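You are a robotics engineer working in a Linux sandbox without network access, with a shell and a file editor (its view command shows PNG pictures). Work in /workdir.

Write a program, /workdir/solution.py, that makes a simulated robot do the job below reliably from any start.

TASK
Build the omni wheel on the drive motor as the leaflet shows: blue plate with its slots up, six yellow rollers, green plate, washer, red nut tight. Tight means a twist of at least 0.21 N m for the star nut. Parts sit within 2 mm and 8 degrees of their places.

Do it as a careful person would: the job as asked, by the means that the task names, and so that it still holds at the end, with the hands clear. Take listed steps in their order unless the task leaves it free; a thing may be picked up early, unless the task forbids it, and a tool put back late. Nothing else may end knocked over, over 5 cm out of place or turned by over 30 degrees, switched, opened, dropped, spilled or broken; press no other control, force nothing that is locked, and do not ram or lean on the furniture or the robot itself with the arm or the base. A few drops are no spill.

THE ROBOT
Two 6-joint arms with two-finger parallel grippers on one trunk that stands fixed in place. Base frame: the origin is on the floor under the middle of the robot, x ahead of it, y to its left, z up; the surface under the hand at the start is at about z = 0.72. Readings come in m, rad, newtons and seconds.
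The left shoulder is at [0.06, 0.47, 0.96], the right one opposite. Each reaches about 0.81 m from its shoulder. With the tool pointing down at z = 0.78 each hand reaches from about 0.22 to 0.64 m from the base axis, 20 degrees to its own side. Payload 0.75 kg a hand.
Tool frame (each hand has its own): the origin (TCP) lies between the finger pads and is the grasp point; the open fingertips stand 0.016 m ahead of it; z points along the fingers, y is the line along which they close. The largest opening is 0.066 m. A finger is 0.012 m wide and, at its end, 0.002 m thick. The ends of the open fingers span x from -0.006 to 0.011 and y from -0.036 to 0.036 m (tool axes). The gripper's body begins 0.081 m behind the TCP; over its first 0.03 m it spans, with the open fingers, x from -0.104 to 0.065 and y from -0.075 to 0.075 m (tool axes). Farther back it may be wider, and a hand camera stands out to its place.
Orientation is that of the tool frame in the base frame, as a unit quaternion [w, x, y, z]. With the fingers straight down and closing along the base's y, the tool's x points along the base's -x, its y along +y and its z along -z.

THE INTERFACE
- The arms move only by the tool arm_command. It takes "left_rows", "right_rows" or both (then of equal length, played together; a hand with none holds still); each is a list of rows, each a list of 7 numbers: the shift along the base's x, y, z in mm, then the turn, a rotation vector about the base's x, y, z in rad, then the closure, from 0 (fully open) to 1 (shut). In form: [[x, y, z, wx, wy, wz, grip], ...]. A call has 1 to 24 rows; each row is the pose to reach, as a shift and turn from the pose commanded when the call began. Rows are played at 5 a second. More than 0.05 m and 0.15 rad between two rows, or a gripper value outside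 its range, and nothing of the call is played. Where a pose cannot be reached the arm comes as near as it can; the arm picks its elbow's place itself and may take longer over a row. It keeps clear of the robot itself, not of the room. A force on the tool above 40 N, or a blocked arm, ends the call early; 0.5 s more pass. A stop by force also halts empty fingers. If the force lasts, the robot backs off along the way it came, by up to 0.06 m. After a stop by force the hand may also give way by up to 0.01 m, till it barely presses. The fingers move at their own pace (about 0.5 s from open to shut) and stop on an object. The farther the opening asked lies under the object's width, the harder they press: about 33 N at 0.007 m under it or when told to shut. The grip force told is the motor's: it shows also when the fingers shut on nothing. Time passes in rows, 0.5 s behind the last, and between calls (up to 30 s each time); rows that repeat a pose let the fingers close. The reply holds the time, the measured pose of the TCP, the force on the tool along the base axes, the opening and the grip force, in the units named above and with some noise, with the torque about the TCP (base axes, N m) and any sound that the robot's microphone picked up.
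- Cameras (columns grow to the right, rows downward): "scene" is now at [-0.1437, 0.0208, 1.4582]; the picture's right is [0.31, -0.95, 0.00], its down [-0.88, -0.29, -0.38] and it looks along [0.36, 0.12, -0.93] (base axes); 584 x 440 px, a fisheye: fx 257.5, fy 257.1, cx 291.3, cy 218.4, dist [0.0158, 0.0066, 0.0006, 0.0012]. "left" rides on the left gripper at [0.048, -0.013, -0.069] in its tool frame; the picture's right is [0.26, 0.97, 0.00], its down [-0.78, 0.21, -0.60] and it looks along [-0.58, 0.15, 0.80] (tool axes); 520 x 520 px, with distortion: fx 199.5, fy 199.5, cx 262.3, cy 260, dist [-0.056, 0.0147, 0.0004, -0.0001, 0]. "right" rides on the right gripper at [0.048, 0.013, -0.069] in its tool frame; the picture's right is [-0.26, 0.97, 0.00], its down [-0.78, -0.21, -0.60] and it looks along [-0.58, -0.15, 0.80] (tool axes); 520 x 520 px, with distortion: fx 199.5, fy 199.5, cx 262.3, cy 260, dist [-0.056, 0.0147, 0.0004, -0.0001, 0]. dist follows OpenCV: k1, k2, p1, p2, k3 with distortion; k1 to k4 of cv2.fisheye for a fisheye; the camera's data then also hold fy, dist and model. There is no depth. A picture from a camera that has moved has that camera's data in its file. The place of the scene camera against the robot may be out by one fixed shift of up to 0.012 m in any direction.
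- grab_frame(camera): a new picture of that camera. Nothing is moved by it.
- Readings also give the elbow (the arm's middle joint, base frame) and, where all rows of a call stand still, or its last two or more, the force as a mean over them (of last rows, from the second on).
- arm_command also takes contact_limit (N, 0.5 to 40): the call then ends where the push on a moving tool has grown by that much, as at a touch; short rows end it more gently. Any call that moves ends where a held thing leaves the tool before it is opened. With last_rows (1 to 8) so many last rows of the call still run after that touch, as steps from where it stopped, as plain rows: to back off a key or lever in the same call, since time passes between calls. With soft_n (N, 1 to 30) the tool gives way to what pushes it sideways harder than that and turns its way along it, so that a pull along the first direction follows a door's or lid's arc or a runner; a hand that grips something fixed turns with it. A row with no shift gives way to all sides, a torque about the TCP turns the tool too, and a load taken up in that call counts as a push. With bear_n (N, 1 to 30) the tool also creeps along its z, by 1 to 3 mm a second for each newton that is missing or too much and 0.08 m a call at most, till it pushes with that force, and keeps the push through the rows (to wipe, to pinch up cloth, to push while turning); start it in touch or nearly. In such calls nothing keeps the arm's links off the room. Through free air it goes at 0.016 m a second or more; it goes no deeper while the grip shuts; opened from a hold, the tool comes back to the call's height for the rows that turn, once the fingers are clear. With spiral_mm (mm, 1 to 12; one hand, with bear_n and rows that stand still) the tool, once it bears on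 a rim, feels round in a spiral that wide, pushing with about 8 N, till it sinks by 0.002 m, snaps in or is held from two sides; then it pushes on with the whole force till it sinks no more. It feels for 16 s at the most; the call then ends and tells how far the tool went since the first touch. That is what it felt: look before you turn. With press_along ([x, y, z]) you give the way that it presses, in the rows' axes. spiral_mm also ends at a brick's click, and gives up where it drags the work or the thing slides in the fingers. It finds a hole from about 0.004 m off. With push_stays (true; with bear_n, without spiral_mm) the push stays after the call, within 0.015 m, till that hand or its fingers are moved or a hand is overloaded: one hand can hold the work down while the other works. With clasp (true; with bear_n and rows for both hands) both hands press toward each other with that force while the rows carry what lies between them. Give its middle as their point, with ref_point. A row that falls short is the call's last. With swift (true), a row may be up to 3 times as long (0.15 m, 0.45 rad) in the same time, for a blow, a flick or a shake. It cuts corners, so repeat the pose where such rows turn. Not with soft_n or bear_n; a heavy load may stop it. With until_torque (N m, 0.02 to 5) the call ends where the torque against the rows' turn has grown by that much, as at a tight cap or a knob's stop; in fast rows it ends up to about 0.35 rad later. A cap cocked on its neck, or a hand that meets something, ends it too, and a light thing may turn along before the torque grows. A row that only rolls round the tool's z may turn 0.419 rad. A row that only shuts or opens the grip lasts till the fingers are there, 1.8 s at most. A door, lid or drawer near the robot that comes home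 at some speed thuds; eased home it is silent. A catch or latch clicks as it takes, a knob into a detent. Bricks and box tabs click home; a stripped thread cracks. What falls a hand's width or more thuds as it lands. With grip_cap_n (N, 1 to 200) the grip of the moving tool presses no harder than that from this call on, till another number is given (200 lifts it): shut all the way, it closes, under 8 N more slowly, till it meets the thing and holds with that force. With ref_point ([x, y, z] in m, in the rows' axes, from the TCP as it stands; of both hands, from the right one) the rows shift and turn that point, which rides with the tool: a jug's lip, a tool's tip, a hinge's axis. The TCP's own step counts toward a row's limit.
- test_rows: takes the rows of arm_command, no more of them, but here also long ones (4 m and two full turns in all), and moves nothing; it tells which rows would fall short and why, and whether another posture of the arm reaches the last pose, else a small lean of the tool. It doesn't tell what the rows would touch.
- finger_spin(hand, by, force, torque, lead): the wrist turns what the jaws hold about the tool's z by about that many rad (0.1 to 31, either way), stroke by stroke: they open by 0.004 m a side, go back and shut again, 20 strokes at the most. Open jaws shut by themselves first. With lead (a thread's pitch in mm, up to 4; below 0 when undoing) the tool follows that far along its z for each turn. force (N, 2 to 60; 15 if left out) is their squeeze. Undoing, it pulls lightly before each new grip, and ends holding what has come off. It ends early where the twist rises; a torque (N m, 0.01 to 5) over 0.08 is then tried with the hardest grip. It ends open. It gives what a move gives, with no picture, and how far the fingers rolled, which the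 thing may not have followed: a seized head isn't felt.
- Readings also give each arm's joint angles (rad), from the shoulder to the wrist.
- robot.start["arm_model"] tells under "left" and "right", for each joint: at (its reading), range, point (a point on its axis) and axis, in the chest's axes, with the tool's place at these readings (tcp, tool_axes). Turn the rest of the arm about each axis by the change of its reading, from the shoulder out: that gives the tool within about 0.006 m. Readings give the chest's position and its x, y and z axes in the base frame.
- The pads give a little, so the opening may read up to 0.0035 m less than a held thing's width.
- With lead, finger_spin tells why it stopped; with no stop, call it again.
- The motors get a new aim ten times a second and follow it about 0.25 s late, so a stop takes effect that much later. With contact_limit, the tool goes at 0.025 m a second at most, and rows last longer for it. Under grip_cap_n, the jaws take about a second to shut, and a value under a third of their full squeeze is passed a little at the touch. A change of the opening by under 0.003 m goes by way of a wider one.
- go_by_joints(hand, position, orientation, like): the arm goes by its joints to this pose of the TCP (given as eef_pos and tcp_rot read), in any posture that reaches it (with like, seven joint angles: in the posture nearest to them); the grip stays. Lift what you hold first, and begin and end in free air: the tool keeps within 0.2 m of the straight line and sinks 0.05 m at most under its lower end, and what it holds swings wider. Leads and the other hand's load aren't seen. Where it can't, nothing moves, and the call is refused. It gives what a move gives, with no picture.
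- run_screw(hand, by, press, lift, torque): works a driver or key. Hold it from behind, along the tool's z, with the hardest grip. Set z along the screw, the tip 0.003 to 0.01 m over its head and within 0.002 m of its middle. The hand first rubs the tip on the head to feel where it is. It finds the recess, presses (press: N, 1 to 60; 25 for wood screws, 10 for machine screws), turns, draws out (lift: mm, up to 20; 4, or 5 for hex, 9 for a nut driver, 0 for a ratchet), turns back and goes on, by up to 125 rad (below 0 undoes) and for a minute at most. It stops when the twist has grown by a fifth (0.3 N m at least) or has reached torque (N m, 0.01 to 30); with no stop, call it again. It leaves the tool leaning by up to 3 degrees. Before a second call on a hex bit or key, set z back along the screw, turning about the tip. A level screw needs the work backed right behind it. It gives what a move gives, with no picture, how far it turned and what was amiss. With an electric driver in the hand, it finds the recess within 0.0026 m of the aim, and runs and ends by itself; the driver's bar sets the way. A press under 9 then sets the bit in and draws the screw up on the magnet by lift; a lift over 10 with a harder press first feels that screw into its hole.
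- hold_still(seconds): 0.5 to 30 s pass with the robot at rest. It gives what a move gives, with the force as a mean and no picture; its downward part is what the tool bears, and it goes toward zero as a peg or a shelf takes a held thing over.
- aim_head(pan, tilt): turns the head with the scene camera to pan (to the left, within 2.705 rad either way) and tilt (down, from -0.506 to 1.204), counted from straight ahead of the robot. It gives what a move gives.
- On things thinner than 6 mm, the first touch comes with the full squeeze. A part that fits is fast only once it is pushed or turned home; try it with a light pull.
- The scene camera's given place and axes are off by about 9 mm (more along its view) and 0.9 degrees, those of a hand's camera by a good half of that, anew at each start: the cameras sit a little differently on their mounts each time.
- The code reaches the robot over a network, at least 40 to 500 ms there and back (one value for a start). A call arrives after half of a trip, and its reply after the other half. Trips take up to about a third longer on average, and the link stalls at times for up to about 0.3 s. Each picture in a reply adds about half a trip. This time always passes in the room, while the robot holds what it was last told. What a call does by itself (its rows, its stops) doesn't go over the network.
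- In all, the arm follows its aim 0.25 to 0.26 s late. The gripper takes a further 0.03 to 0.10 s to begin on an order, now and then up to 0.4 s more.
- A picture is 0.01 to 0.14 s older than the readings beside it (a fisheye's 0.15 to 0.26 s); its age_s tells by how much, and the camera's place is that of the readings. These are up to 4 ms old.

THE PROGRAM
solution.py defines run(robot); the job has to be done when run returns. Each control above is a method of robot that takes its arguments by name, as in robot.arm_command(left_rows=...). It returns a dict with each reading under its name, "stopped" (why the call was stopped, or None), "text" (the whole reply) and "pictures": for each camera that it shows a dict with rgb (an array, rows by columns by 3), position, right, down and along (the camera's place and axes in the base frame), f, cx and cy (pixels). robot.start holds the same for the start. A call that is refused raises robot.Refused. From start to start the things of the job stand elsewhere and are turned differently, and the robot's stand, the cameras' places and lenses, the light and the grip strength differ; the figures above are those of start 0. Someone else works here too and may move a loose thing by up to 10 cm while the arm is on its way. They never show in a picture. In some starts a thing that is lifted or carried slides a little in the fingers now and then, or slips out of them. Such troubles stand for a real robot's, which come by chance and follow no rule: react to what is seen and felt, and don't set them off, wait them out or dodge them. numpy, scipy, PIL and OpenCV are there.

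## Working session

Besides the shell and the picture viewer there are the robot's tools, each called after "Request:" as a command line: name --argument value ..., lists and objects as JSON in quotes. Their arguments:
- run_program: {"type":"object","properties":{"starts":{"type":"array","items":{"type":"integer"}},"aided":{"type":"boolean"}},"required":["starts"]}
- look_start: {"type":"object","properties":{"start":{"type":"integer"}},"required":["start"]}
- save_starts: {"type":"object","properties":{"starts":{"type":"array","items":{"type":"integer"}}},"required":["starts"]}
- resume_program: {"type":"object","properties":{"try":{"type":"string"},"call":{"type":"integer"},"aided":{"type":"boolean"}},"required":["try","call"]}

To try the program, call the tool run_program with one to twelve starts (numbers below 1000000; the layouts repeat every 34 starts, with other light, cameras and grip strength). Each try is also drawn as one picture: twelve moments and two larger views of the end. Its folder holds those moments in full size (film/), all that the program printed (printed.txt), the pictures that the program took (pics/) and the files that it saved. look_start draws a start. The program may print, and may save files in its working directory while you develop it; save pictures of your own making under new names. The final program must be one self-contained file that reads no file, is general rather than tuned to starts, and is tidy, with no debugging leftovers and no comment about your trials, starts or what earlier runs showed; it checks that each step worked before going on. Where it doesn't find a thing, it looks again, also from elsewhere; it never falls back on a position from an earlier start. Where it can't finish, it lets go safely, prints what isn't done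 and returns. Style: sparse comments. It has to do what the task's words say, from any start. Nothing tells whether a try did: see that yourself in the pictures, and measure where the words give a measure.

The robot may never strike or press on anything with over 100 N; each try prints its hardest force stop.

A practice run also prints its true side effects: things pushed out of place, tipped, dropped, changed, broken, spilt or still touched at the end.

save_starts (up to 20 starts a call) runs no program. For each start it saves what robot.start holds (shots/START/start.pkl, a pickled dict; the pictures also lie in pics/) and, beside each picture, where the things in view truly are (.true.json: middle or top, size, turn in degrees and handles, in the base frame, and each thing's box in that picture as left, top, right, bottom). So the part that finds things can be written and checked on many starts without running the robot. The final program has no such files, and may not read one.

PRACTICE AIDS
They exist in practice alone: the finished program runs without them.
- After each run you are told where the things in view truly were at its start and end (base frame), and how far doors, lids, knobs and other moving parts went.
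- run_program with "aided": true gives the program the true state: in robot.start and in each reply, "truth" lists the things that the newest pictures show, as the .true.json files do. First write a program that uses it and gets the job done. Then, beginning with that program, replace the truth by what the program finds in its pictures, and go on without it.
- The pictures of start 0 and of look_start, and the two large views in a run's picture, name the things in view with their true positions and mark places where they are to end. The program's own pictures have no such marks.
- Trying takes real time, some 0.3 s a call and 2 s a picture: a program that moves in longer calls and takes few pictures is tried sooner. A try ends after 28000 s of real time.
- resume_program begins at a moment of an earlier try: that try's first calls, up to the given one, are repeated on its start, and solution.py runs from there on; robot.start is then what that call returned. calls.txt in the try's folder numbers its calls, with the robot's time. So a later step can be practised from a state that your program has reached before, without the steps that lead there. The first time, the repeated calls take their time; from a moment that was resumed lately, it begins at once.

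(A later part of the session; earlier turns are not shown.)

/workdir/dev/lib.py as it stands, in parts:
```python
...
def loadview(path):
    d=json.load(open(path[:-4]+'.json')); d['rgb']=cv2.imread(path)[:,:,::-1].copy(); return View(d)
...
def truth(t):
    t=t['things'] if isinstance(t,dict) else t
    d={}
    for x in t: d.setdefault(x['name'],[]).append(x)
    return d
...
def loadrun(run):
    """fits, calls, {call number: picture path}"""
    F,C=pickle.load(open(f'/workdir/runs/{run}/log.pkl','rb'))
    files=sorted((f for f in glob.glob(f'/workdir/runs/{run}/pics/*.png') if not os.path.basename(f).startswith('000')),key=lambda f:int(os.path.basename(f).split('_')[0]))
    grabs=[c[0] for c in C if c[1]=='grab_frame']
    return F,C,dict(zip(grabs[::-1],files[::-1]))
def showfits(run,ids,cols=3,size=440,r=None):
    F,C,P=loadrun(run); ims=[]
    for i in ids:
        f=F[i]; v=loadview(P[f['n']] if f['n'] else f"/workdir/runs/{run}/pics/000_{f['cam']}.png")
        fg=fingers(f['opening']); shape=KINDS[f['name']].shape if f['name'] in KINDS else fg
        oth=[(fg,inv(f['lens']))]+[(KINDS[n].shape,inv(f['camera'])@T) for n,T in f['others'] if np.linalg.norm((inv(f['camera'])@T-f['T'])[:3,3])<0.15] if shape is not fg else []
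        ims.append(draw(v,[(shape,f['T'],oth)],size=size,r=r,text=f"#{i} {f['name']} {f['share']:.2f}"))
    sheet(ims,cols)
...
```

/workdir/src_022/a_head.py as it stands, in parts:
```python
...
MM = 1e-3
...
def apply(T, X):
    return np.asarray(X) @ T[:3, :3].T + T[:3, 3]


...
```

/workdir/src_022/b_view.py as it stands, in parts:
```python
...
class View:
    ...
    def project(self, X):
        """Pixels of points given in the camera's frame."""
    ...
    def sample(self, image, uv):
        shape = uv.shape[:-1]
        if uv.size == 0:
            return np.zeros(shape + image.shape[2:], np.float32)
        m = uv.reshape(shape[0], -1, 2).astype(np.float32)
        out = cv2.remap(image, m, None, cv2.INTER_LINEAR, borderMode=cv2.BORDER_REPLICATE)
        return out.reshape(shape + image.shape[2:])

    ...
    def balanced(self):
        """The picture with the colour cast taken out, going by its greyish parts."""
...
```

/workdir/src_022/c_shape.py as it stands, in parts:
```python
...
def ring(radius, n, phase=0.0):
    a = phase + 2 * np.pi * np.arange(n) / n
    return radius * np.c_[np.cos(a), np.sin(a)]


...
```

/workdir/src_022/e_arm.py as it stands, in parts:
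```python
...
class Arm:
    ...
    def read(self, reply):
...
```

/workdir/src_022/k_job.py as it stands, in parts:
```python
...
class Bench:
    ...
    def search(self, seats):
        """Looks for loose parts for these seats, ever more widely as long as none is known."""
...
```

```bash
cd /workdir && cat dev/lib.py; cat src/i_scene.py
```

```text
import os; os.environ['OPENBLAS_NUM_THREADS']='1'
from scipy.spatial import cKDTree
import glob,pickle,json,os,time,sys
def L(*a): pass
for _f in sorted(glob.glob('/workdir/src/*.py')): exec(compile(open(_f).read(),_f,'exec'))
np.set_printoptions(precision=4,suppress=True,linewidth=200)
def loadview(path):
    d=json.load(open(path[:-4]+'.json')); d['rgb']=cv2.imread(path)[:,:,::-1].copy(); return View(d)
def draw(view,items,r=None,size=520,centre=None,text=''):
    """items: (shape,T,creases,others)"""
    P=[]
    for it in items:
        idx,uv,n=outline(view,it[0],it[1],it[2] if len(it)>2 else ()); P.append(uv)
    A=P[0] if len(P[0]) else np.array([[0,0],[520,520.]])
    c=(A.min(0)+A.max(0))/2 if centre is None else np.array(centre,float); r=r or (A.max(0)-A.min(0)).max()/2*1.15+4
    s=size/2/r; M=np.array([[s,0,size/2-s*c[0]],[0,s,size/2-s*c[1]]])
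    im=cv2.warpAffine(np.clip(view.rgb,0,255).astype(np.uint8)[:,:,::-1].copy(),M,(size,size),flags=cv2.INTER_CUBIC)
    for uv,col in zip(P,[(0,0,255),(255,0,255),(0,255,0),(255,255,0)]*9):
        for q in uv*s+M[:,2]: cv2.circle(im,(int(q[0]*8),int(q[1]*8)),6,col,-1,cv2.LINE_AA,3)
    cv2.putText(im,text,(4,16),0,0.5,(0,255,255),1)
    return im
def sheet(ims,cols,out='/workdir/tmp/a.png'):
    ims=list(ims); H=max(i.shape[0] for i in ims);W=max(i.shape[1] for i in ims)
    ims=[cv2.copyMakeBorder(i,0,H-i.shape[0],0,W-i.shape[1],0) for i in ims]
    while len(ims)%cols: ims.append(ims[0]*0)
    cv2.imwrite(out,np.vstack([np.hstack(ims[i:i+cols]) for i in range(0,len(ims),cols)]))
def orthoim(view,T,z,half,res,img=None):
    g=np.arange(-half,half+1e-9,res); X,Y=np.meshgrid(g,-g)
    uv=view.project(apply(T,np.stack([X,Y,X*0+z],-1)*MM)).astype(np.float32)
    return cv2.remap(view.rgb if img is None else img,uv,None,cv2.INTER_CUBIC)
def truth(t):
    t=t['things'] if isinstance(t,dict) else t
    d={}
    for x in t: d.setdefault(x['name'],[]).append(x)
    return d
def tune(build,par,obs,colour,iters=4,free=None,spans=(4,2,2),verbose=True):
    """obs: list of [view,T,others]; par: dict. Joint fit of dimensions and poses."""
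    names=free or list(par)
    for it in range(iters):
        S=build(**par); Sd=[build(**{**par,n:par[n]+0.25}) for n in names]
        key=lambda D:np.c_[D.points,2e-3*(D.n1+D.n2)]; Sd=[D.points[cKDTree(key(D)).query(key(S))[1]]-S.points for D in Sd]; Sd=[e-S.tangents*(e*S.tangents).sum(1)[:,None] for e in Sd]; Sd=[e*(np.linalg.norm(e,axis=1)<0.6e-3)[:,None] for e in Sd]
        H=np.zeros((len(names),)*2); g=np.zeros(len(names)); sh=[]
        for o in obs:
            v=o[0]; oth=o[2] if len(o)>2 else ()
            f=fit_shape(v,S,o[1],colour,oth,spans=spans); o[1]=T=f.T; sh.append((f.share,f.count))
            idx,uv,n=outline(v,S,T,oth)
            if len(idx)<12: continue
            off,sure=colour_edges(v,colour,uv,n,2.5) if colour else plain_edges(v,uv,n,2.5)
            X=apply(T,S.points[idx]); slope=np.stack([((v.project(X+1e-5*e)-uv)*n).sum(1) for e in np.eye(3)],1)/1e-5
            J=np.c_[slope,np.cross(X-T[:3,3],slope)]; K=[]
            for e in Sd: K.append(((e[idx]@T[:3,:3].T)*slope).sum(1)/0.25)
            K=np.array(K).T; w=sure/(1+(off/0.9)**2)**2*np.minimum(S.lengths[idx]*v.f[0]/X[:,2],4)/4
            A=J.T@(J*w[:,None])+np.diag([1e2]*3+[1.]*3); B=J.T@(K*w[:,None]); Ai=np.linalg.inv(A)
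            H+=K.T@(K*w[:,None])-B.T@Ai@B; g+=K.T@(w*off)-B.T@Ai@(J.T@(w*off))
        d=np.linalg.solve(H+np.eye(len(names))*2,g)
        for n,x in zip(names,d): par[n]+=float(np.clip(1.3*x,-1.5,1.5))
        if verbose: print(np.round(np.mean(sh,0),3),{k:round(x,2) for k,x in par.items()})
    return par
def run8(s):
    sh,_=pickle.load(open(f'/workdir/runs/008_start{s}/log.pkl','rb')); C=pickle.load(open(f'/workdir/tmp/cams{s}.pkl','rb')); T=truth(sh[0]['truth'])
    l=T['wheel leaflet'][0]; S=pose([*l['centre'][:2],0.72],rz((l['yaw']+90)*DEG)); V=[]
    for i,o in enumerate(sh):
        v=View(o['pic']); v.read=v.T; v.T=C.get(i,v.T); v.tag=o['tag']; v.o=o; v.i=i; V.append(v)
    return V,T,S
def grid(im,half,res,step=10):
    im=np.clip(im,0,255).astype(np.uint8)[:,:,::-1].copy(); n=im.shape[0]
    for k in np.arange(-half//step*step,half+1,step):
        p=int(round((k+half)/res)); c=(0,255,255) if k else (0,0,255)
        cv2.line(im,(p,0),(p,6),c); cv2.line(im,(0,p),(6,p),c); cv2.line(im,(p,n-7),(p,n),c); cv2.line(im,(n-7,p),(n,p),c)
    return im
def joints(run,hand):
    """per arm_command: (n, clock, rows of commanded q, reached q)"""
    F,C=pickle.load(open(f'/workdir/runs/{run}/log.pkl','rb'))
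    class R: pass
    r=R(); r.start=pickle.load(open(f"/workdir/shots/{int(run.split('start')[1])%34}/start.pkl",'rb')); a=Arm(r,hand); out=[]; T=None
    for n,name,k,rep in C:
        if name=='go_by_joints' and k['hand']==hand: T=pose(k['position'],Rotation.from_quat(np.roll(k['orientation'],-1)).as_matrix())
        if name=='arm_command' and hand+'_rows' in k and T is not None:
            rows=np.array(k[hand+'_rows']); P=[nudged(T,x[:6]*[1e-3,1e-3,1e-3,1,1,1]) for x in rows]; T=P[-1]; a.read(rep)
            out.append((n,rep['clock'],np.array([a.chain.ik(p) for p in P]),a.q.copy(),rows,rep))
            if rep['stopped']: T=a.chain.fk(a.q)
    return a,out
KINDS={k.name:k for k in (MOTOR,BLUE,GREEN,ROLLER,WASHER,NUT)}
def loadrun(run):
    """fits, calls, {call number: picture path}"""
    F,C=pickle.load(open(f'/workdir/runs/{run}/log.pkl','rb'))
    files=sorted((f for f in glob.glob(f'/workdir/runs/{run}/pics/*.png') if not os.path.basename(f).startswith('000')),key=lambda f:int(os.path.basename(f).split('_')[0]))
    grabs=[c[0] for c in C if c[1]=='grab_frame']
    return F,C,dict(zip(grabs[::-1],files[::-1]))
def showfits(run,ids,cols=3,size=440,r=None):
    F,C,P=loadrun(run); ims=[]
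    for i in ids:
        f=F[i]; v=loadview(P[f['n']] if f['n'] else f"/workdir/runs/{run}/pics/000_{f['cam']}.png")
        fg=fingers(f['opening']); shape=KINDS[f['name']].shape if f['name'] in KINDS else fg
        oth=[(fg,inv(f['lens']))]+[(KINDS[n].shape,inv(f['camera'])@T) for n,T in f['others'] if np.linalg.norm((inv(f['camera'])@T-f['T'])[:3,3])<0.15] if shape is not fg else []
        ims.append(draw(v,[(shape,f['T'],oth)],size=size,r=r,text=f"#{i} {f['name']} {f['share']:.2f}"))
    sheet(ims,cols)
import io
def loadck(run,n):
    import __main__
    d={k:v for k,v in globals().items() if isinstance(v,(Kind,Shape)) or (isinstance(v,type) and v.__module__==Job.__module__)}
    for k,v in list(d.items()):
        if isinstance(v,Kind): d.update({f'{k}.{i}':g for i,g in enumerate(v.grips)})
    class U(pickle.Unpickler):
        def persistent_load(s,n): return None if n=='robot' else d[n]
    return U(open(f'/workdir/runs/{run}/ck{n}.pkl','rb')).load()
# ---------------------------------------------------------------- finding things

LEAFLET = Shape([box((0, -210, 0), (1, 210, 300))], 4 * MM, creases=True)
# Coloured drawings on the leaflet: mm to the right of its middle, and up from its lower edge.
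DRAWINGS = {"blue": [(-49, 216), (-18, 254)],
            "yellow": [(87, 254), (-194, 26), (-111, 26), (177, 60), (117, 60)],
            "green": [(152, 218), (186, 251), (-153, 22), (48, 95)],
            "red": [(-16, 123), (-51, 91), (48, 113), (147, 60)]}
BESIDE_LEAFLET = np.array([-0.087, -0.288, 0])


def find_leaflet(view):
    """The pose on the table under the leaflet's middle, and a score for it from 0 to 1."""
    spots = [(cv2.GaussianBlur(cv2.dilate(view.colour(name), np.ones((3, 3))), (0, 0), 1.5),
              apply(LEAFLET_FACE, np.array([(0, -u, v) for u, v in at]) * MM)) for name, at in DRAWINGS.items()]
    feet = np.stack(np.meshgrid(np.arange(0.3, 0.85, 0.008), np.arange(-0.5, 0.9, 0.008), [TABLE]), -1).reshape(-1, 1, 3)
    best = (0.0, None)
    for yaw in np.arange(-12, 13, 3) * DEG:
        score = sum(np.sqrt(view.sample(image, view.pixels(feet + at @ rz(yaw).T))).mean(1) for image, at in spots) / 4
        best = max(best, (score.max(), pose(feet[score.argmax(), 0], rz(yaw))), key=lambda b: b[0])
    score, leaflet = best
    if leaflet is None:
        return None, 0.0
    T = inv(view.T) @ leaflet @ LEAFLET_FACE
    back = np.kron(np.eye(2), view.T[:3, :3].T)
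    firm = back @ np.diag(np.array([0.03, 0.02, 0.02, 0.012, 0.012, 0.05]) ** -2) @ back.T
    leaflet = view.T @ fit_shape(view, LEAFLET, T, None, (), (T, firm), (5, 4, 3, 2, 2)).T @ inv(LEAFLET_FACE)
    return pose(leaflet[:3, 3], rz(heading(leaflet[:3, 0]))), score


def place_leaflet(views, T):
    """Shifts and turns the leaflet on the table till its edges lie on those in the hands' pictures."""
    corners = np.array([(0, -210, 300), (0, -210, 0), (0, 210, 0), (0, 210, 300)]) * MM
    rim = np.vstack([np.linspace(a, b, 32)[1:-1] for a, b in zip(corners, corners[1:])])
    outward = np.repeat([[0, -1, 0], [0, 0, -1], [0, 1, 0]], 30, 0)
    for step, count in ((3 * MM, 9), (1 * MM, 3)):
        X = apply(LEAFLET_FACE, rim + outward * np.array([-1.8, -0.6, 0.6, 1.8])[:, None, None] * max(step, 2 * MM))
        shifts = np.mgrid[-count:count + 1, -count:count + 1, 0:1].reshape(3, -1).T * step
        tries = []
        for a in np.arange(-count, count + 1) * step / 0.24:
            turned, score = T @ pose(R=rz(a)), 0
            for view in views:
                P = apply(inv(view.T), apply(turned, X) + shifts[:, None, None])
                uv = view.project(P)
                c = np.log(view.sample(view.rgb, uv) + 20)
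                seen = (view.inside(uv) & (P[..., 2] > 0.03) & (c.mean(-1) > np.log(60))).all(1)
                inner, outer = c[:, :2], c[:, 2:]
                rise = np.linalg.norm((inner - outer).mean(1), axis=-1) - np.linalg.norm(np.ptp(inner, axis=1), axis=-1)
                score = score + (np.clip(rise, 0, 0.2) * seen).sum(1)
            tries.append((score.max(), shifted(turned, shifts[score.argmax()])))
        T = max(tries, key=lambda t: t[0])[1]
    return T


def find_motor(view, leaflet):
    """The motor's place in the head's picture."""
    near = apply(leaflet, BESIDE_LEAFLET)
    _, T = max((slide_outline(view, MOTOR.shape, inv(view.T) @ pose(near, rz(a * DEG)), None, (), 16)
                for a in range(-8, 9, 4)), key=lambda t: t[0])
    return view.on_level(view.pixels(apply(view.T @ T, 0.03 * UP)), TABLE + 0.03) - 0.03 * UP


def on_table(room, X, margin=0.0):
    x, y = np.moveaxis(apply(inv(room), X)[..., :2], -1, 0)
    return (x > TABLE_X[0] + margin) & (x < TABLE_X[1] - margin) & (y > TABLE_Y[0] + margin) & (y < TABLE_Y[1] - margin)


def bare_table(view, room):
    """Points on the table, and how far each lies from anything else that the picture shows."""
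    step = 4 * MM
    x, y = np.meshgrid(np.arange(*TABLE_X, step), np.arange(*TABLE_Y, step))
    X = apply(room, np.dstack([x, y, 0 * x]))
    c = np.log(view.sample(view.rgb, view.pixels(X)) + 15)
    c -= np.median(c, (0, 1))
    light = c.mean(-1)
    bare = (np.ptp(c, axis=-1) < 0.17) & (np.abs(light) < 0.6) & (np.hypot(*np.gradient(light)) < 0.06)
    return X.reshape(-1, 3), step * ndimage.distance_transform_edt(np.pad(bare, 1))[1:-1, 1:-1].ravel()


def sightings(view, kind, room, hidden, strength=0.45):
    """Middles of the patches of a part's colour that lie on the table, the most like it first.

    hidden holds shapes and their poses in the base frame, where patches don't count."""
    level = TABLE + kind.height / 2 + 0.004
    image = view.colour(kind.colour)
    v, u = np.nonzero(image > strength)
    rays = view.rays(np.c_[u, v])
    X = view.on_level(np.c_[u, v], level)
    ok = on_table(room, X, -0.03)
    for shape, T in hidden:
        far = shape.reach_from_camera(inv(view.T) @ T, rays[ok])
        ok[ok] = far > np.linalg.norm(X[ok] - view.T[:3, 3], axis=1) + 0.004
    mask = np.zeros(image.shape, np.uint8)
    mask[v[ok], u[ok]] = 1
    labels = ndimage.label(cv2.dilate(mask, np.ones((3, 3))))[0][v[ok], u[ok]]
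    X, found = X[ok], []
    # Each pixel's share of the area as seen from the front.
    area = ((X - view.T[:3, 3]) ** 2).sum(1) / view.f.prod() * (1 if view.fisheye else rays[ok, 2] ** 3)
    whole = min(1.7 * kind.radius ** 2, 2600 * MM ** 2)
    for label in np.unique(labels):
        points, size = X[labels == label], area[labels == label].sum() / whole
        if size < 0.15:
            continue
        count = int(np.clip(round(size + 0.1), 1, 6)) if kind is ROLLER else 1
        along = np.linalg.svd(points - points.mean(0), full_matrices=False)[2][0]
        for part in np.array_split(points[np.argsort(points @ along)], count):
            found.append((abs(np.log(size / count)), part.mean(0)))
    return [p for _, p in sorted(found, key=lambda f: f[0])]


def washer_sightings(view, room):
    """Places on the table where the picture shows a ring of the washer's size, the clearest first."""
    step, found = 0.8 * MM, []
    g = np.arange(-0.16, 0.16, step)
    x, y = np.meshgrid(g[200 - 22:200 + 23], g[200 - 22:200 + 23])
    r = np.hypot(x, y)
    rings = [np.exp(-0.5 * ((r - radius) / (0.6 * MM)) ** 2) for radius in (WASHER.radius, 4.6 * MM)]
    rings = [(w / w.sum() * np.exp(-2j * np.arctan2(y, x))).astype(np.complex64) for w in rings]
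    for level in TABLE + np.array([5, 15, 24]) * MM:
        X = view.on_level(view.size * [0.5, 0.38], level) + np.dstack([*np.meshgrid(g, g), np.zeros((len(g),) * 2)])
        uv = view.pixels(X)
        image = cv2.GaussianBlur(np.log(view.sample(view.rgb, uv) + 30), (0, 0), 0.9)
        dy, dx = np.gradient(image, axis=(0, 1))
        # Edge directions doubled, so that dark on light counts as light on dark does.
        edges = ((dx + 1j * dy) ** 2).sum(-1)
        edges = (edges / (np.abs(edges) + 0.04 ** 2)).astype(np.complex64)
        outer, inner = (cv2.filter2D(edges.real, -1, w.real) - cv2.filter2D(edges.imag, -1, w.imag) for w in rings)
        plastic = cv2.filter2D(view.sample(sum(map(view.colour, HUES)), uv), -1, (r < 0.011) / (r < 0.011).sum())
        score = np.minimum(outer, inner) * view.inside(uv, 10) * on_table(room, X) * (plastic < 0.3)
        peaks = np.argwhere((score == ndimage.maximum_filter(score, 25)) & (score > 0.2))
        found += [(score[i, j] + outer[i, j], X[i, j] - WASHER.height / 2 * UP) for i, j in peaks]
    return [p for _, p in sorted(found, key=lambda f: -f[0])[:4]]
```

```bash
cd /workdir && cat > tmp/s.py <<'E'
exec(open('dev/lib.py').read())
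showfits('022_start9',[218,219,220,222,224,232],3,400,r=60); os.rename('tmp/a.png','tmp/b.png')
showfits('022_start30',[168,170,175,180,182,184],3,400,r=60)
a=cv2.imread('tmp/b.png');b=cv2.imread('tmp/a.png');cv2.imwrite('tmp/a.png',np.vstack([a,b]))
E
python3 tmp/s.py
```

```text
(no output)
```

View /workdir/tmp/a.png

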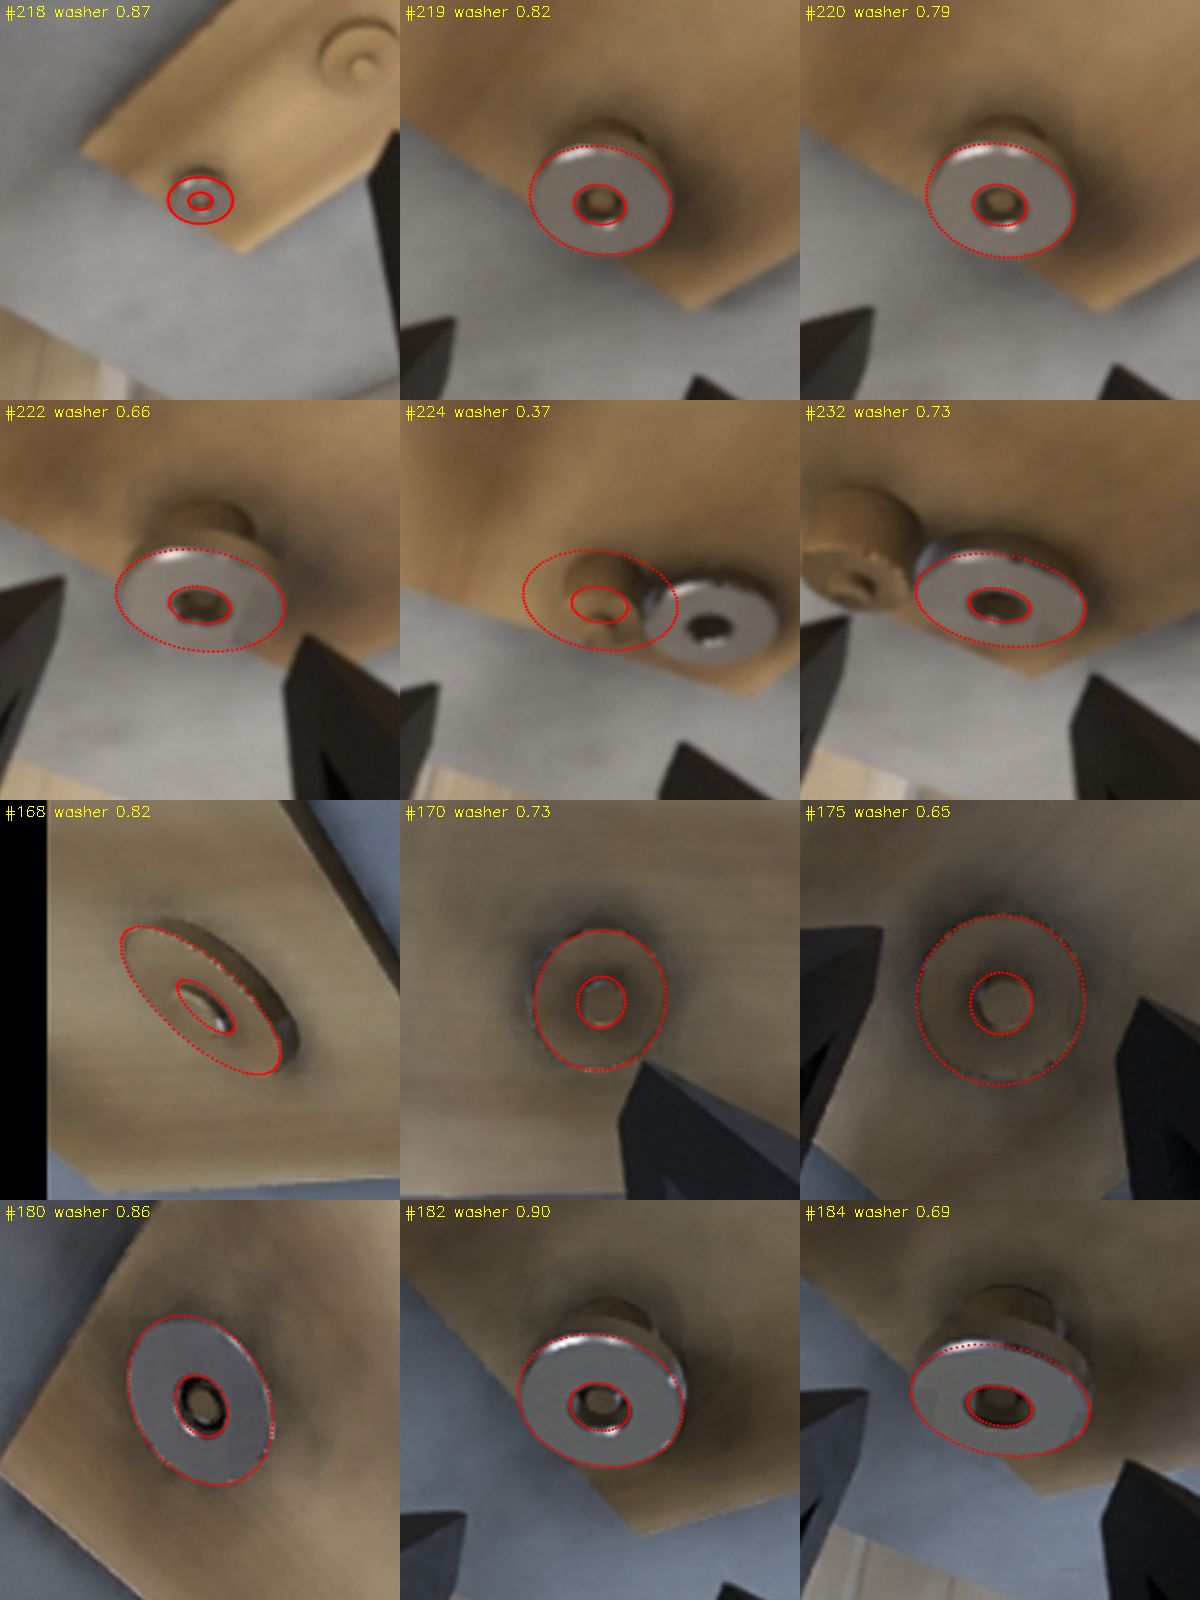

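```bash
cd /workdir && cat src/b_view.py | sed -n 1,107p | grep -n "def colour" -A32; cat > tmp/s.py <<'E'
import re,glob,numpy as np
for run in sorted(glob.glob('runs/02[012]_*')):
    L=open(run+'/log.txt').read().split('\n')
    last=None; out={}
    for l in L:
        m=re.search(r' seen (.*?)@.*err \[(.*?)\]',l)
        if m: last=(m.group(1),np.array(eval(m.group(2))))
        m=re.search(r' closed ([\d.]+)',l)
        if m and last and np.linalg.norm(last[1])<25:
            out.setdefault(last[0],[]).append((round(last[1][2],1),round(float(m.group(1))*1e3,1))); last=None
    pl=[l.split()[-2] for l in L if ' plan ' in l and 'washer' in l]
    print(run[5:],'roller',np.round(np.median([x[0] for x in out.get('roller',[(9,0)])]),1),'blue',[float(x[0]) for x in out.get('blue plate',[])][:1],'nut',[float(x[0]) for x in out.get('nut',[])][:1],'washer',[(float(a),b) for a,b in out.get('washer',[])],pl)
E
python3 tmp/s.py
```

```text
73:    def colour(self, name):
74-        """How much each pixel looks like the plastic of that colour, 0 to 1."""
75-        if name not in self.maps:
76-            rgb = cv2.GaussianBlur(self.balanced(), (0, 0), 0.6)
77-            middle, width, pale, full = HUES[name]
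78-            off = wrap(cv2.cvtColor(rgb, cv2.COLOR_RGB2HSV)[..., 0] - middle, 360)
79-            strength = (rgb.max(-1) - rgb.min(-1)) / (rgb.max(-1) + 12)
80-            if name == "yellow":
81-                # Wood is more orange and paler.
82-                strength = strength + 0.012 * np.minimum(off + 11, 15)
83-            self.maps[name] = (ramp(np.abs(off), width + 8, width) * ramp(strength, pale, full)).astype(np.float32)
84-        return self.maps[name]
85-
86-    def slopes(self):
87-        """Gradients of the brightness, relative to it."""
88-        if "slopes" not in self.maps:
89-            grey = cv2.GaussianBlur(np.log(self.rgb.mean(-1) + 30), (0, 0), 0.9)
90-            self.maps["slopes"] = np.dstack(np.gradient(grey)[::-1])
91-        return self.maps["slopes"]
92-
93-    def balanced(self):
94-        """The picture with the colour cast taken out, going by its greyish parts."""
95-        if "balanced" not in self.maps:
96-            px = self.rgb[::4, ::4].reshape(-1, 3)
97-            top, low = px.max(1), px.min(1)
98-            grey = px[(top > 50) & (top < 245) & (top - low < 0.33 * top)]
99-            cast = np.median(grey / grey.mean(1, keepdims=True), 0) if len(grey) > 200 else np.ones(3)
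100-            self.maps["balanced"] = self.rgb / cast.astype(np.float32)
101-        return self.maps["balanced"]
102-
103-
104-def ramp(v, zero, one):
105-    return np.clip((v - zero) / (one - zero), 0, 1)
020_start1 roller -1.0 blue [0.6] nut [] washer [] []
020_start10 roller -1.1 blue [0.0] nut [-0.5] washer [(-1.8, 24.7)] ['0']
020_start12 roller -2.0 blue [-0.7] nut [] washer [] []
020_start21 roller -1.6 blue [-0.7] nut [1.2] washer [] []
020_start22 roller -1.4 blue [-0.4] nut [-0.4] washer [(-0.9, 23.5)] ['5']
020_start23 roller 9.0 blue [-0.7] nut [] washer [] []
020_start25 roller -1.2 blue [0.2] nut [1.0] washer [(-1.7, 23.9)] ['3']
020_start29 roller -2.3 blue [-0.9] nut [1.3] washer [(-0.9, 24.9)] ['2']
020_start3 roller -0.6 blue [0.4] nut [-0.3] washer [(1.4, 23.7)] ['0']
020_start30 roller -2.8 blue [-1.0] nut [] washer [] []
020_start5 roller -0.6 blue [0.3] nut [0.6] washer [(2.0, 24.8)] ['4']
020_start7 roller -1.0 blue [-1.3] nut [0.6] washer [(-0.9, 23.5)] ['0']
021_start11 roller -1.8 blue [0.2] nut [-0.4] washer [(0.3, 24.6)] ['0']
021_start14 roller -0.7 blue [-0.5] nut [0.1] washer [(-1.3, 24.7)] ['0']
021_start16 roller 9.0 blue [] nut [] washer [] []
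021_start17 roller -0.6 blue [0.2] nut [0.4] washer [(-1.6, 24.5)] ['0']
021_start19 roller -2.0 blue [-0.7] nut [] washer [] []
021_start2 roller -2.5 blue [-1.3] nut [-3.9] washer [(-1.8, 23.6)] ['5']
021_start24 roller -1.7 blue [-1.5] nut [-0.6] washer [(-1.3, 24.9)] ['6']
021_start26 roller -2.7 blue [-4.2] nut [] washer [] []
021_start27 roller -2.4 blue [0.1] nut [-0.2] washer [(1.1, 24.3)] ['3']
021_start32 roller -1.2 blue [0.1] nut [-2.4] washer [(-0.3, 25.2)] ['2']
021_start8 roller -1.6 blue [-0.9] nut [0.1] washer [(-1.1, 24.4)] ['0']
021_start9 roller -3.0 blue [-1.4] nut [] washer [] []
022_start1 roller -1.4 blue [0.2] nut [] washer [] []
022_start12 roller -1.2 blue [0.5] nut [-0.1] washer [(-0.5, 23.6)] ['0']
022_start13 roller -1.4 blue [0.3] nut [0.5] washer [(-0.6, 25.0)] ['2']
022_start16 roller -0.9 blue [0.0] nut [0.7] washer [(-0.1, 23.8)] ['0']
022_start19 roller -1.0 blue [-0.2] nut [-0.8] washer [(-0.4, 23.9)] ['4']
022_start20 roller -1.4 blue [1.1] nut [0.5] washer [(-0.4, 25.1)] ['4']
022_start21 roller -0.4 blue [-0.4] nut [0.7] washer [(-2.1, 24.0)] ['3']
022_start23 roller -1.7 blue [0.7] nut [] washer [] []
022_start26 roller -0.7 blue [-1.4] nut [1.8] washer [(2.2, 24.0)] ['5']
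022_start30 roller -1.3 blue [0.0] nut [1.4] washer [(2.4, 23.8)] ['0', '4', '6']
022_start33 roller -1.9 blue [-1.6] nut [0.5] washer [(2.5, 23.9)] ['2']
022_start9 roller -1.0 blue [0.2] nut [] washer [(4.5, 0.1)] ['5', '6', '6']
```

```bash
cd /workdir && cat src/d_fit.py | sed -n 1,125p
```

```text
# ---------------------------------------------------------------- fitting shapes to pictures

def outline(view, shape, T, others=(), clear=2.5):
    """Visible edge points of a shape at pose T in the camera's frame.

    Gives their indices, pixels and outward normals in the picture. The others are shapes with
    their poses, which hide it where they are in front, or anywhere if they look the same."""
    eye = inv(T)[:3, 3]
    sight = shape.points - eye
    f1, f2 = (sight * shape.n1).sum(1) < 0, (sight * shape.n2).sum(1) < 0
    wanted = f1 != f2
    if shape.creases:
        wanted |= f1 & f2 & ((shape.n1 * shape.n2).sum(1) < 0.8)
    idx = np.flatnonzero(wanted)
    X = apply(T, shape.points[idx])
    uv = view.project(X)
    along = view.project(X + 0.1 * MM * shape.tangents[idx] @ T[:3, :3].T) - uv
    normal = unit(along[:, ::-1] * [1, -1])
    side = view.project(X + 0.1 * MM * (shape.n1[idx] + shape.n2[idx]) @ T[:3, :3].T) - uv
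    normal *= np.where((normal * side).sum(1) < 0, -1, 1)[:, None]
    ok = view.inside(uv, 5) & (X[:, 2] > 0.01) & (np.linalg.norm(along, axis=1) > 0.02 * view.f[0] * MM / X[:, 2])
    idx, X, uv, normal = idx[ok], X[ok], uv[ok], normal[ok]
    if len(idx) == 0:
        return idx, uv, normal
    far = np.linalg.norm(X, axis=1)
    if shape.creases:
        ok = shape.reach_from_camera(T, view.rays(uv + 0.3 * normal)) > far - 1.0 * MM
    else:
        ok = np.ones(len(idx), bool)
        for d in (0.3, clear):
            ok[ok] = np.isinf(shape.reach_from_camera(T, view.rays(uv[ok] + d * normal[ok])))
    for other, where in others:
        for d in (-clear, clear):
            ok[ok] = other.reach_from_camera(where, view.rays(uv[ok] + d * normal[ok])) > far[ok] + (other is shape)
    return idx[ok], uv[ok], normal[ok]


def colour_edges(view, colour, uv, normal, span):
    """Offsets along the normals to where the colour ends, and how sure each is."""
    steps = np.arange(-span - 2, span + 2.01, 0.5)
    v = view.sample(view.colour(colour), uv[:, None] + steps[:, None] * normal[:, None])
    drop = (v[:, :-8] + v[:, 2:-6] - v[:, 6:-2] - v[:, 8:]) / 2
    steps = steps[4:-4]
    best = np.argmax(drop * np.exp(-0.5 * (steps / (1.2 * span)) ** 2), 1)
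    sure = drop[np.arange(len(uv)), best]
    offset = steps[best]
    fine = np.arange(-2.5, 2.51, 0.5)
    for _ in range(2):
        c = view.sample(view.rgb, uv[:, None] + (offset[:, None] + fine)[..., None] * normal[:, None])
        inner, outer = c[:, :2].mean(1), c[:, -2:].mean(1)
        across = inner - outer
        share = ((c - outer[:, None]) * across[:, None]).sum(-1) / ((across * across).sum(-1)[:, None] + 1)
        offset = offset + np.clip(np.clip(share, 0, 1).sum(1) * 0.5 - 2.75, -1.2, 1.2)
    return offset, ramp(sure, 0.2, 0.5)


def plain_edges(view, uv, normal, span):
    """The same for any edge, whatever its colours."""
    steps = np.arange(-span - 1.5, span + 1.51, 0.5)
    along = normal[:, None, ::-1] * [1, -1]
    at = uv[:, None] + steps[:, None] * normal[:, None]
    c = sum(view.sample(view.rgb, at + s * along) for s in (-1, 0, 1)) / 3
    rise = np.linalg.norm(c[:, 4:] - c[:, :-4], axis=-1) / ((c[:, 4:] + c[:, :-4]).mean(-1) + 60)
    steps = steps[2:-2]
    peak = (rise[:, 1:-1] >= rise[:, :-2]) & (rise[:, 1:-1] >= rise[:, 2:])
    worth = np.minimum(rise[:, 1:-1], 0.25) * peak * np.exp(-0.5 * (steps[1:-1] / (0.6 * span)) ** 2)
    best, row = np.argmax(worth, 1) + 1, np.arange(len(uv))
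    a, b, c = rise[row, best - 1], rise[row, best], rise[row, best + 1]
    offset = steps[best] + 0.5 * np.clip((a - c) / (2 * (a - 2 * b + c) - 1e-9), -0.5, 0.5)
    return offset, ramp(b, 0.03, 0.12) * (worth.max(1) > 0)


def slide_outline(view, shape, T, colour, others, radius):
    """Slides the outline over the picture; gives the best match's score and pose."""
    _, uv, normal = outline(view, shape, T, others)
    if len(uv) < 12:
        return 0.0, T
    picked = np.linspace(0, len(uv) - 1, min(len(uv), 160)).astype(int)
    radius = int(np.ceil(radius))
    image = view.colour(colour)[..., None] if colour else view.slopes()
    image = np.pad(image, ((radius, radius), (radius, radius), (0, 0)), mode="edge")

    def window(at):
        u, v = np.round(at).astype(int)
        return image[v:v + 2 * radius + 1, u:u + 2 * radius + 1]

    if colour:
        score = sum(window(p - 1.5 * n) - window(p + 1.5 * n) for p, n in zip(uv[picked], normal[picked]))[..., 0]
    else:
        score = sum(np.clip((np.abs(window(p) @ n) - np.abs(window(p) @ [n[1], -n[0]])) / 0.05, -0.5, 1)
                    for p, n in zip(uv[picked], normal[picked]))
    best = np.array(np.unravel_index(np.argmax(score), score.shape))[::-1] - radius
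    middle = uv.mean(0)
    R = turn_between(*view.rays(np.array([middle, middle + best])))
    pivot = view.rays(middle) * np.linalg.norm(apply(T, shape.points.mean(0)))
    return score.max() / len(picked), shifted(T, R @ pivot - pivot)


def shift_dark_shape(view, shape, T):
    """Some shifts of a dark shape in space that leave it darker just inside its outline than just outside."""
    idx, _, normal = outline(view, shape, T)
    idx, normal = idx[::2], normal[::2]
    light = cv2.GaussianBlur(np.log(view.rgb.mean(-1) + 20), (0, 0), 1.0)
    weight = 1 / (shape.points[:, 2].max() + 6 * MM - shape.points[idx, 2])

    def scores(T, step, count):
        shifts = np.moveaxis(np.mgrid[(slice(-count, count + 1),) * 3], 0, -1) * step
        uv = view.project(apply(T, shape.points[idx]) + shifts.reshape(-1, 1, 3))
        rise = view.sample(light, uv + 2000 * step * normal) - view.sample(light, uv - 2000 * step * normal)
        return shifts, (np.clip(rise, -0.35, 0.35) @ weight).reshape(shifts.shape[:3])

    shifts, score = scores(T, 2 * MM, 10)
    peaks = score == ndimage.maximum_filter(score, 3)
    for shift in shifts[peaks][np.argsort(-score[peaks])[:5]]:
        shifts, score = scores(shifted(T, shift), 0.6 * MM, 3)
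        yield shifted(T, shift + shifts[score == score.max()][0])


class Fit:
    """A shape's pose in the camera's frame, with what the picture tells about it.

    share is the part of the outline that was found, count its length in steps of four pixels."""

    def __init__(self, T, info, share, count):
        self.T, self.info, self.share, self.count = T, info, share, count
```

```bash
cd /workdir && cat > tmp/s.py <<'E'
exec(open('dev/lib.py').read())
X=np.c_[ring(8.6*MM,16),np.full(16,5*MM)]
for run in sorted(glob.glob('runs/02[012]_*')):
    run=run[5:]; F,C,P=loadrun(run); s=int(run.split('start')[1])
    T=truth(json.load(open(glob.glob(f'shots/{s}/**/*scene*.true.json',recursive=True)[0])))
    w=np.array(T['thick washer'][0]['centre']) if 'thick washer' in T else None
    b=np.array(T['slotted plate'][0]['centre'])
    out={'w':[],'b':[],'o':[]}
    for i,f in enumerate(F):
        if f['name']=='washer' and f['share']>0.6 and f['count']>6:
            p=(f['camera']@f['T'])[:3,3]
            if p[2]>0.775: continue
            v=loadview(P[f['n']]); c=v.sample(v.balanced(),v.project(apply(f['T'],X))); c=np.median(c,0)
            k='w' if w is not None and np.linalg.norm((p-w)[:2])<0.025 else 'b' if np.linalg.norm((p-b)[:2])<0.035 else 'o'
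            out[k].append(round(float((c[0]-c[2])/(c.max()+12)),2))
    print(run,out)
E
python3 tmp/s.py
```

```text
020_start1 {'w': [-0.06], 'b': [], 'o': []}
020_start10 {'w': [-0.02, -0.03, -0.04, -0.05], 'b': [], 'o': [0.04]}
020_start12 {'w': [-0.04, -0.06, -0.19, -0.1, -0.2], 'b': [], 'o': [0.41]}
020_start21 {'w': [0.05], 'b': [], 'o': []}
020_start22 {'w': [-0.03, 0.06, 0.08, 0.08, 0.06, 0.07, 0.05, 0.11, 0.13, 0.13], 'b': [], 'o': []}
020_start23 {'w': [0.1], 'b': [], 'o': [-0.02]}
020_start25 {'w': [0.05, 0.25, 0.14, 0.14, 0.09, 0.06, 0.06], 'b': [], 'o': [0.01]}
020_start29 {'w': [0.08, -0.05, 0.09, 0.04, 0.16], 'b': [0.41, 0.41], 'o': []}
020_start3 {'w': [0.09, 0.04, -0.04, 0.0, -0.04, -0.03], 'b': [], 'o': [0.03]}
020_start30 {'w': [], 'b': [], 'o': []}
020_start5 {'w': [0.05, 0.03, 0.01, 0.06, 0.0, 0.08, 0.07, 0.08], 'b': [], 'o': []}
020_start7 {'w': [0.03, -0.06, -0.07, -0.08], 'b': [], 'o': []}
021_start11 {'w': [0.03, -0.03, -0.05], 'b': [], 'o': [0.02]}
021_start14 {'w': [0.01, 0.02, -0.01], 'b': [], 'o': []}
021_start16 {'w': [], 'b': [], 'o': []}
021_start17 {'w': [0.02, -0.04, -0.1, -0.1, -0.13], 'b': [], 'o': []}
021_start19 {'w': [0.03], 'b': [], 'o': [-0.13]}
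021_start2 {'w': [0.14, 0.17, 0.05, 0.05], 'b': [], 'o': [0.05, 0.05]}
021_start24 {'w': [0.1, -0.03, -0.12, 0.13], 'b': [], 'o': [0.01]}
021_start26 {'w': [0.06, 0.06], 'b': [], 'o': [-0.02]}
021_start27 {'w': [0.01, -0.03, -0.01], 'b': [], 'o': []}
021_start32 {'w': [-0.07, -0.07, -0.08, -0.08, -0.07], 'b': [0.33, 0.33, 0.31, 0.3], 'o': []}
021_start8 {'w': [0.08, -0.06, -0.07, -0.08, -0.06, -0.05], 'b': [], 'o': []}
021_start9 {'w': [], 'b': [], 'o': [-0.02, -0.01]}
022_start1 {'w': [], 'b': [], 'o': [0.0, 0.01]}
022_start12 {'w': [-0.05, -0.17, -0.18, -0.18], 'b': [], 'o': []}
022_start13 {'w': [0.0, -0.06, -0.02], 'b': [], 'o': [-0.07, -0.1, -0.12]}
022_start16 {'w': [0.06, -0.02, -0.04], 'b': [], 'o': []}
022_start19 {'w': [0.03, -0.12, -0.03], 'b': [], 'o': [-0.13, -0.13]}
022_start20 {'w': [0.21, 0.22, 0.22, 0.05, 0.12, 0.11, 0.18, 0.22, 0.22], 'b': [0.27, 0.27, 0.26], 'o': []}
022_start21 {'w': [0.09, -0.03, 0.1, -0.04, 0.02, 0.01], 'b': [], 'o': []}
022_start23 {'w': [0.1], 'b': [], 'o': [0.02]}
022_start26 {'w': [-0.14, 0.0, 0.0], 'b': [], 'o': [-0.02]}
022_start30 {'w': [0.06, -0.0, 0.01, 0.01, 0.0, 0.0], 'b': [0.41, 0.4, 0.41, 0.38, 0.38, 0.37, 0.37], 'o': [0.34]}
022_start33 {'w': [0.08, 0.08, 0.08, 0.13, 0.14, 0.12, 0.13, 0.15, 0.15], 'b': [], 'o': []}
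022_start9 {'w': [0.07, 0.09, 0.09, 0.09, 0.07, 0.07, 0.0, 0.06, 0.06, 0.06, 0.05, 0.05, 0.05], 'b': [], 'o': [-0.03, -0.0]}
```

```bash
cd /workdir && cat > tmp/s.py <<'E'
exec(open('dev/lib.py').read())
X=np.c_[ring(8.6*MM,16),np.full(16,5*MM)]; Y=np.c_[ring(19*MM,24),np.full(24,0*MM)]
for run in sorted(glob.glob('runs/02[012]_*')):
    run=run[5:]; F,C,P=loadrun(run); s=int(run.split('start')[1])
    T=truth(json.load(open(glob.glob(f'shots/{s}/**/*scene*.true.json',recursive=True)[0])))
    w=np.array(T['thick washer'][0]['centre']) if 'thick washer' in T else None
    b=np.array(T['slotted plate'][0]['centre'])
    out={'w':[],'b':[],'o':[]}
    for i,f in enumerate(F):
        if f['name']=='washer' and f['share']>0.6 and f['count']>6:
            p=(f['camera']@f['T'])[:3,3]
            if p[2]>0.775: continue
            v=loadview(P[f['n']]); W=[]
            for Z in (X,Y):
                c=v.sample(v.balanced(),v.project(apply(f['T'],Z))); W.append((c[:,0]-c[:,2])/(c.max(1)+12))
            k='w' if w is not None and np.linalg.norm((p-w)[:2])<0.025 else 'b' if np.linalg.norm((p-b)[:2])<0.035 else 'o'
            a=float(np.median(W[0]))
            if a>0.12: out[k].append((round(a,2),round(float(np.percentile(W[1],70)),2),round(f['share'],2)))
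    if any(out.values()): print(run,out)
E
python3 tmp/s.py | sed 's/np.float64//g'
```

```text
020_start12 {'w': [], 'b': [], 'o': [(0.22, -0.06, (0.64))]}
020_start22 {'w': [(0.12, 0.37, (0.88)), (0.13, 0.35, (0.74)), (0.13, 0.35, (0.73))], 'b': [], 'o': []}
020_start25 {'w': [(0.27, 0.32, (0.69)), (0.14, 0.39, (0.77)), (0.14, 0.39, (0.78))], 'b': [], 'o': []}
020_start29 {'w': [(0.14, 0.36, (0.71))], 'b': [(0.41, 0.38, (0.69)), (0.41, 0.38, (0.68))], 'o': []}
021_start2 {'w': [(0.14, 0.37, (0.81)), (0.17, 0.39, (0.82))], 'b': [], 'o': []}
021_start24 {'w': [(0.13, 0.14, (0.91))], 'b': [], 'o': []}
021_start32 {'w': [], 'b': [(0.32, 0.29, (0.67)), (0.32, 0.29, (0.67)), (0.31, 0.33, (0.62)), (0.31, 0.33, (0.6))], 'o': []}
022_start20 {'w': [(0.21, 0.38, (0.78)), (0.21, 0.38, (0.74)), (0.21, 0.37, (0.65)), (0.12, 0.36, (0.82)), (0.19, 0.37, (0.85)), (0.23, 0.34, (0.79)), (0.23, 0.34, (0.77))], 'b': [(0.26, 0.22, (0.65)), (0.26, 0.22, (0.68)), (0.25, 0.21, (0.76))], 'o': []}
022_start30 {'w': [], 'b': [(0.4, 0.37, (0.73)), (0.4, 0.36, (0.66)), (0.4, 0.36, (0.66)), (0.38, 0.36, (0.66)), (0.38, 0.36, (0.66)), (0.38, 0.35, (0.65)), (0.37, 0.34, (0.74))], 'o': [(0.33, 0.31, (0.82))]}
```

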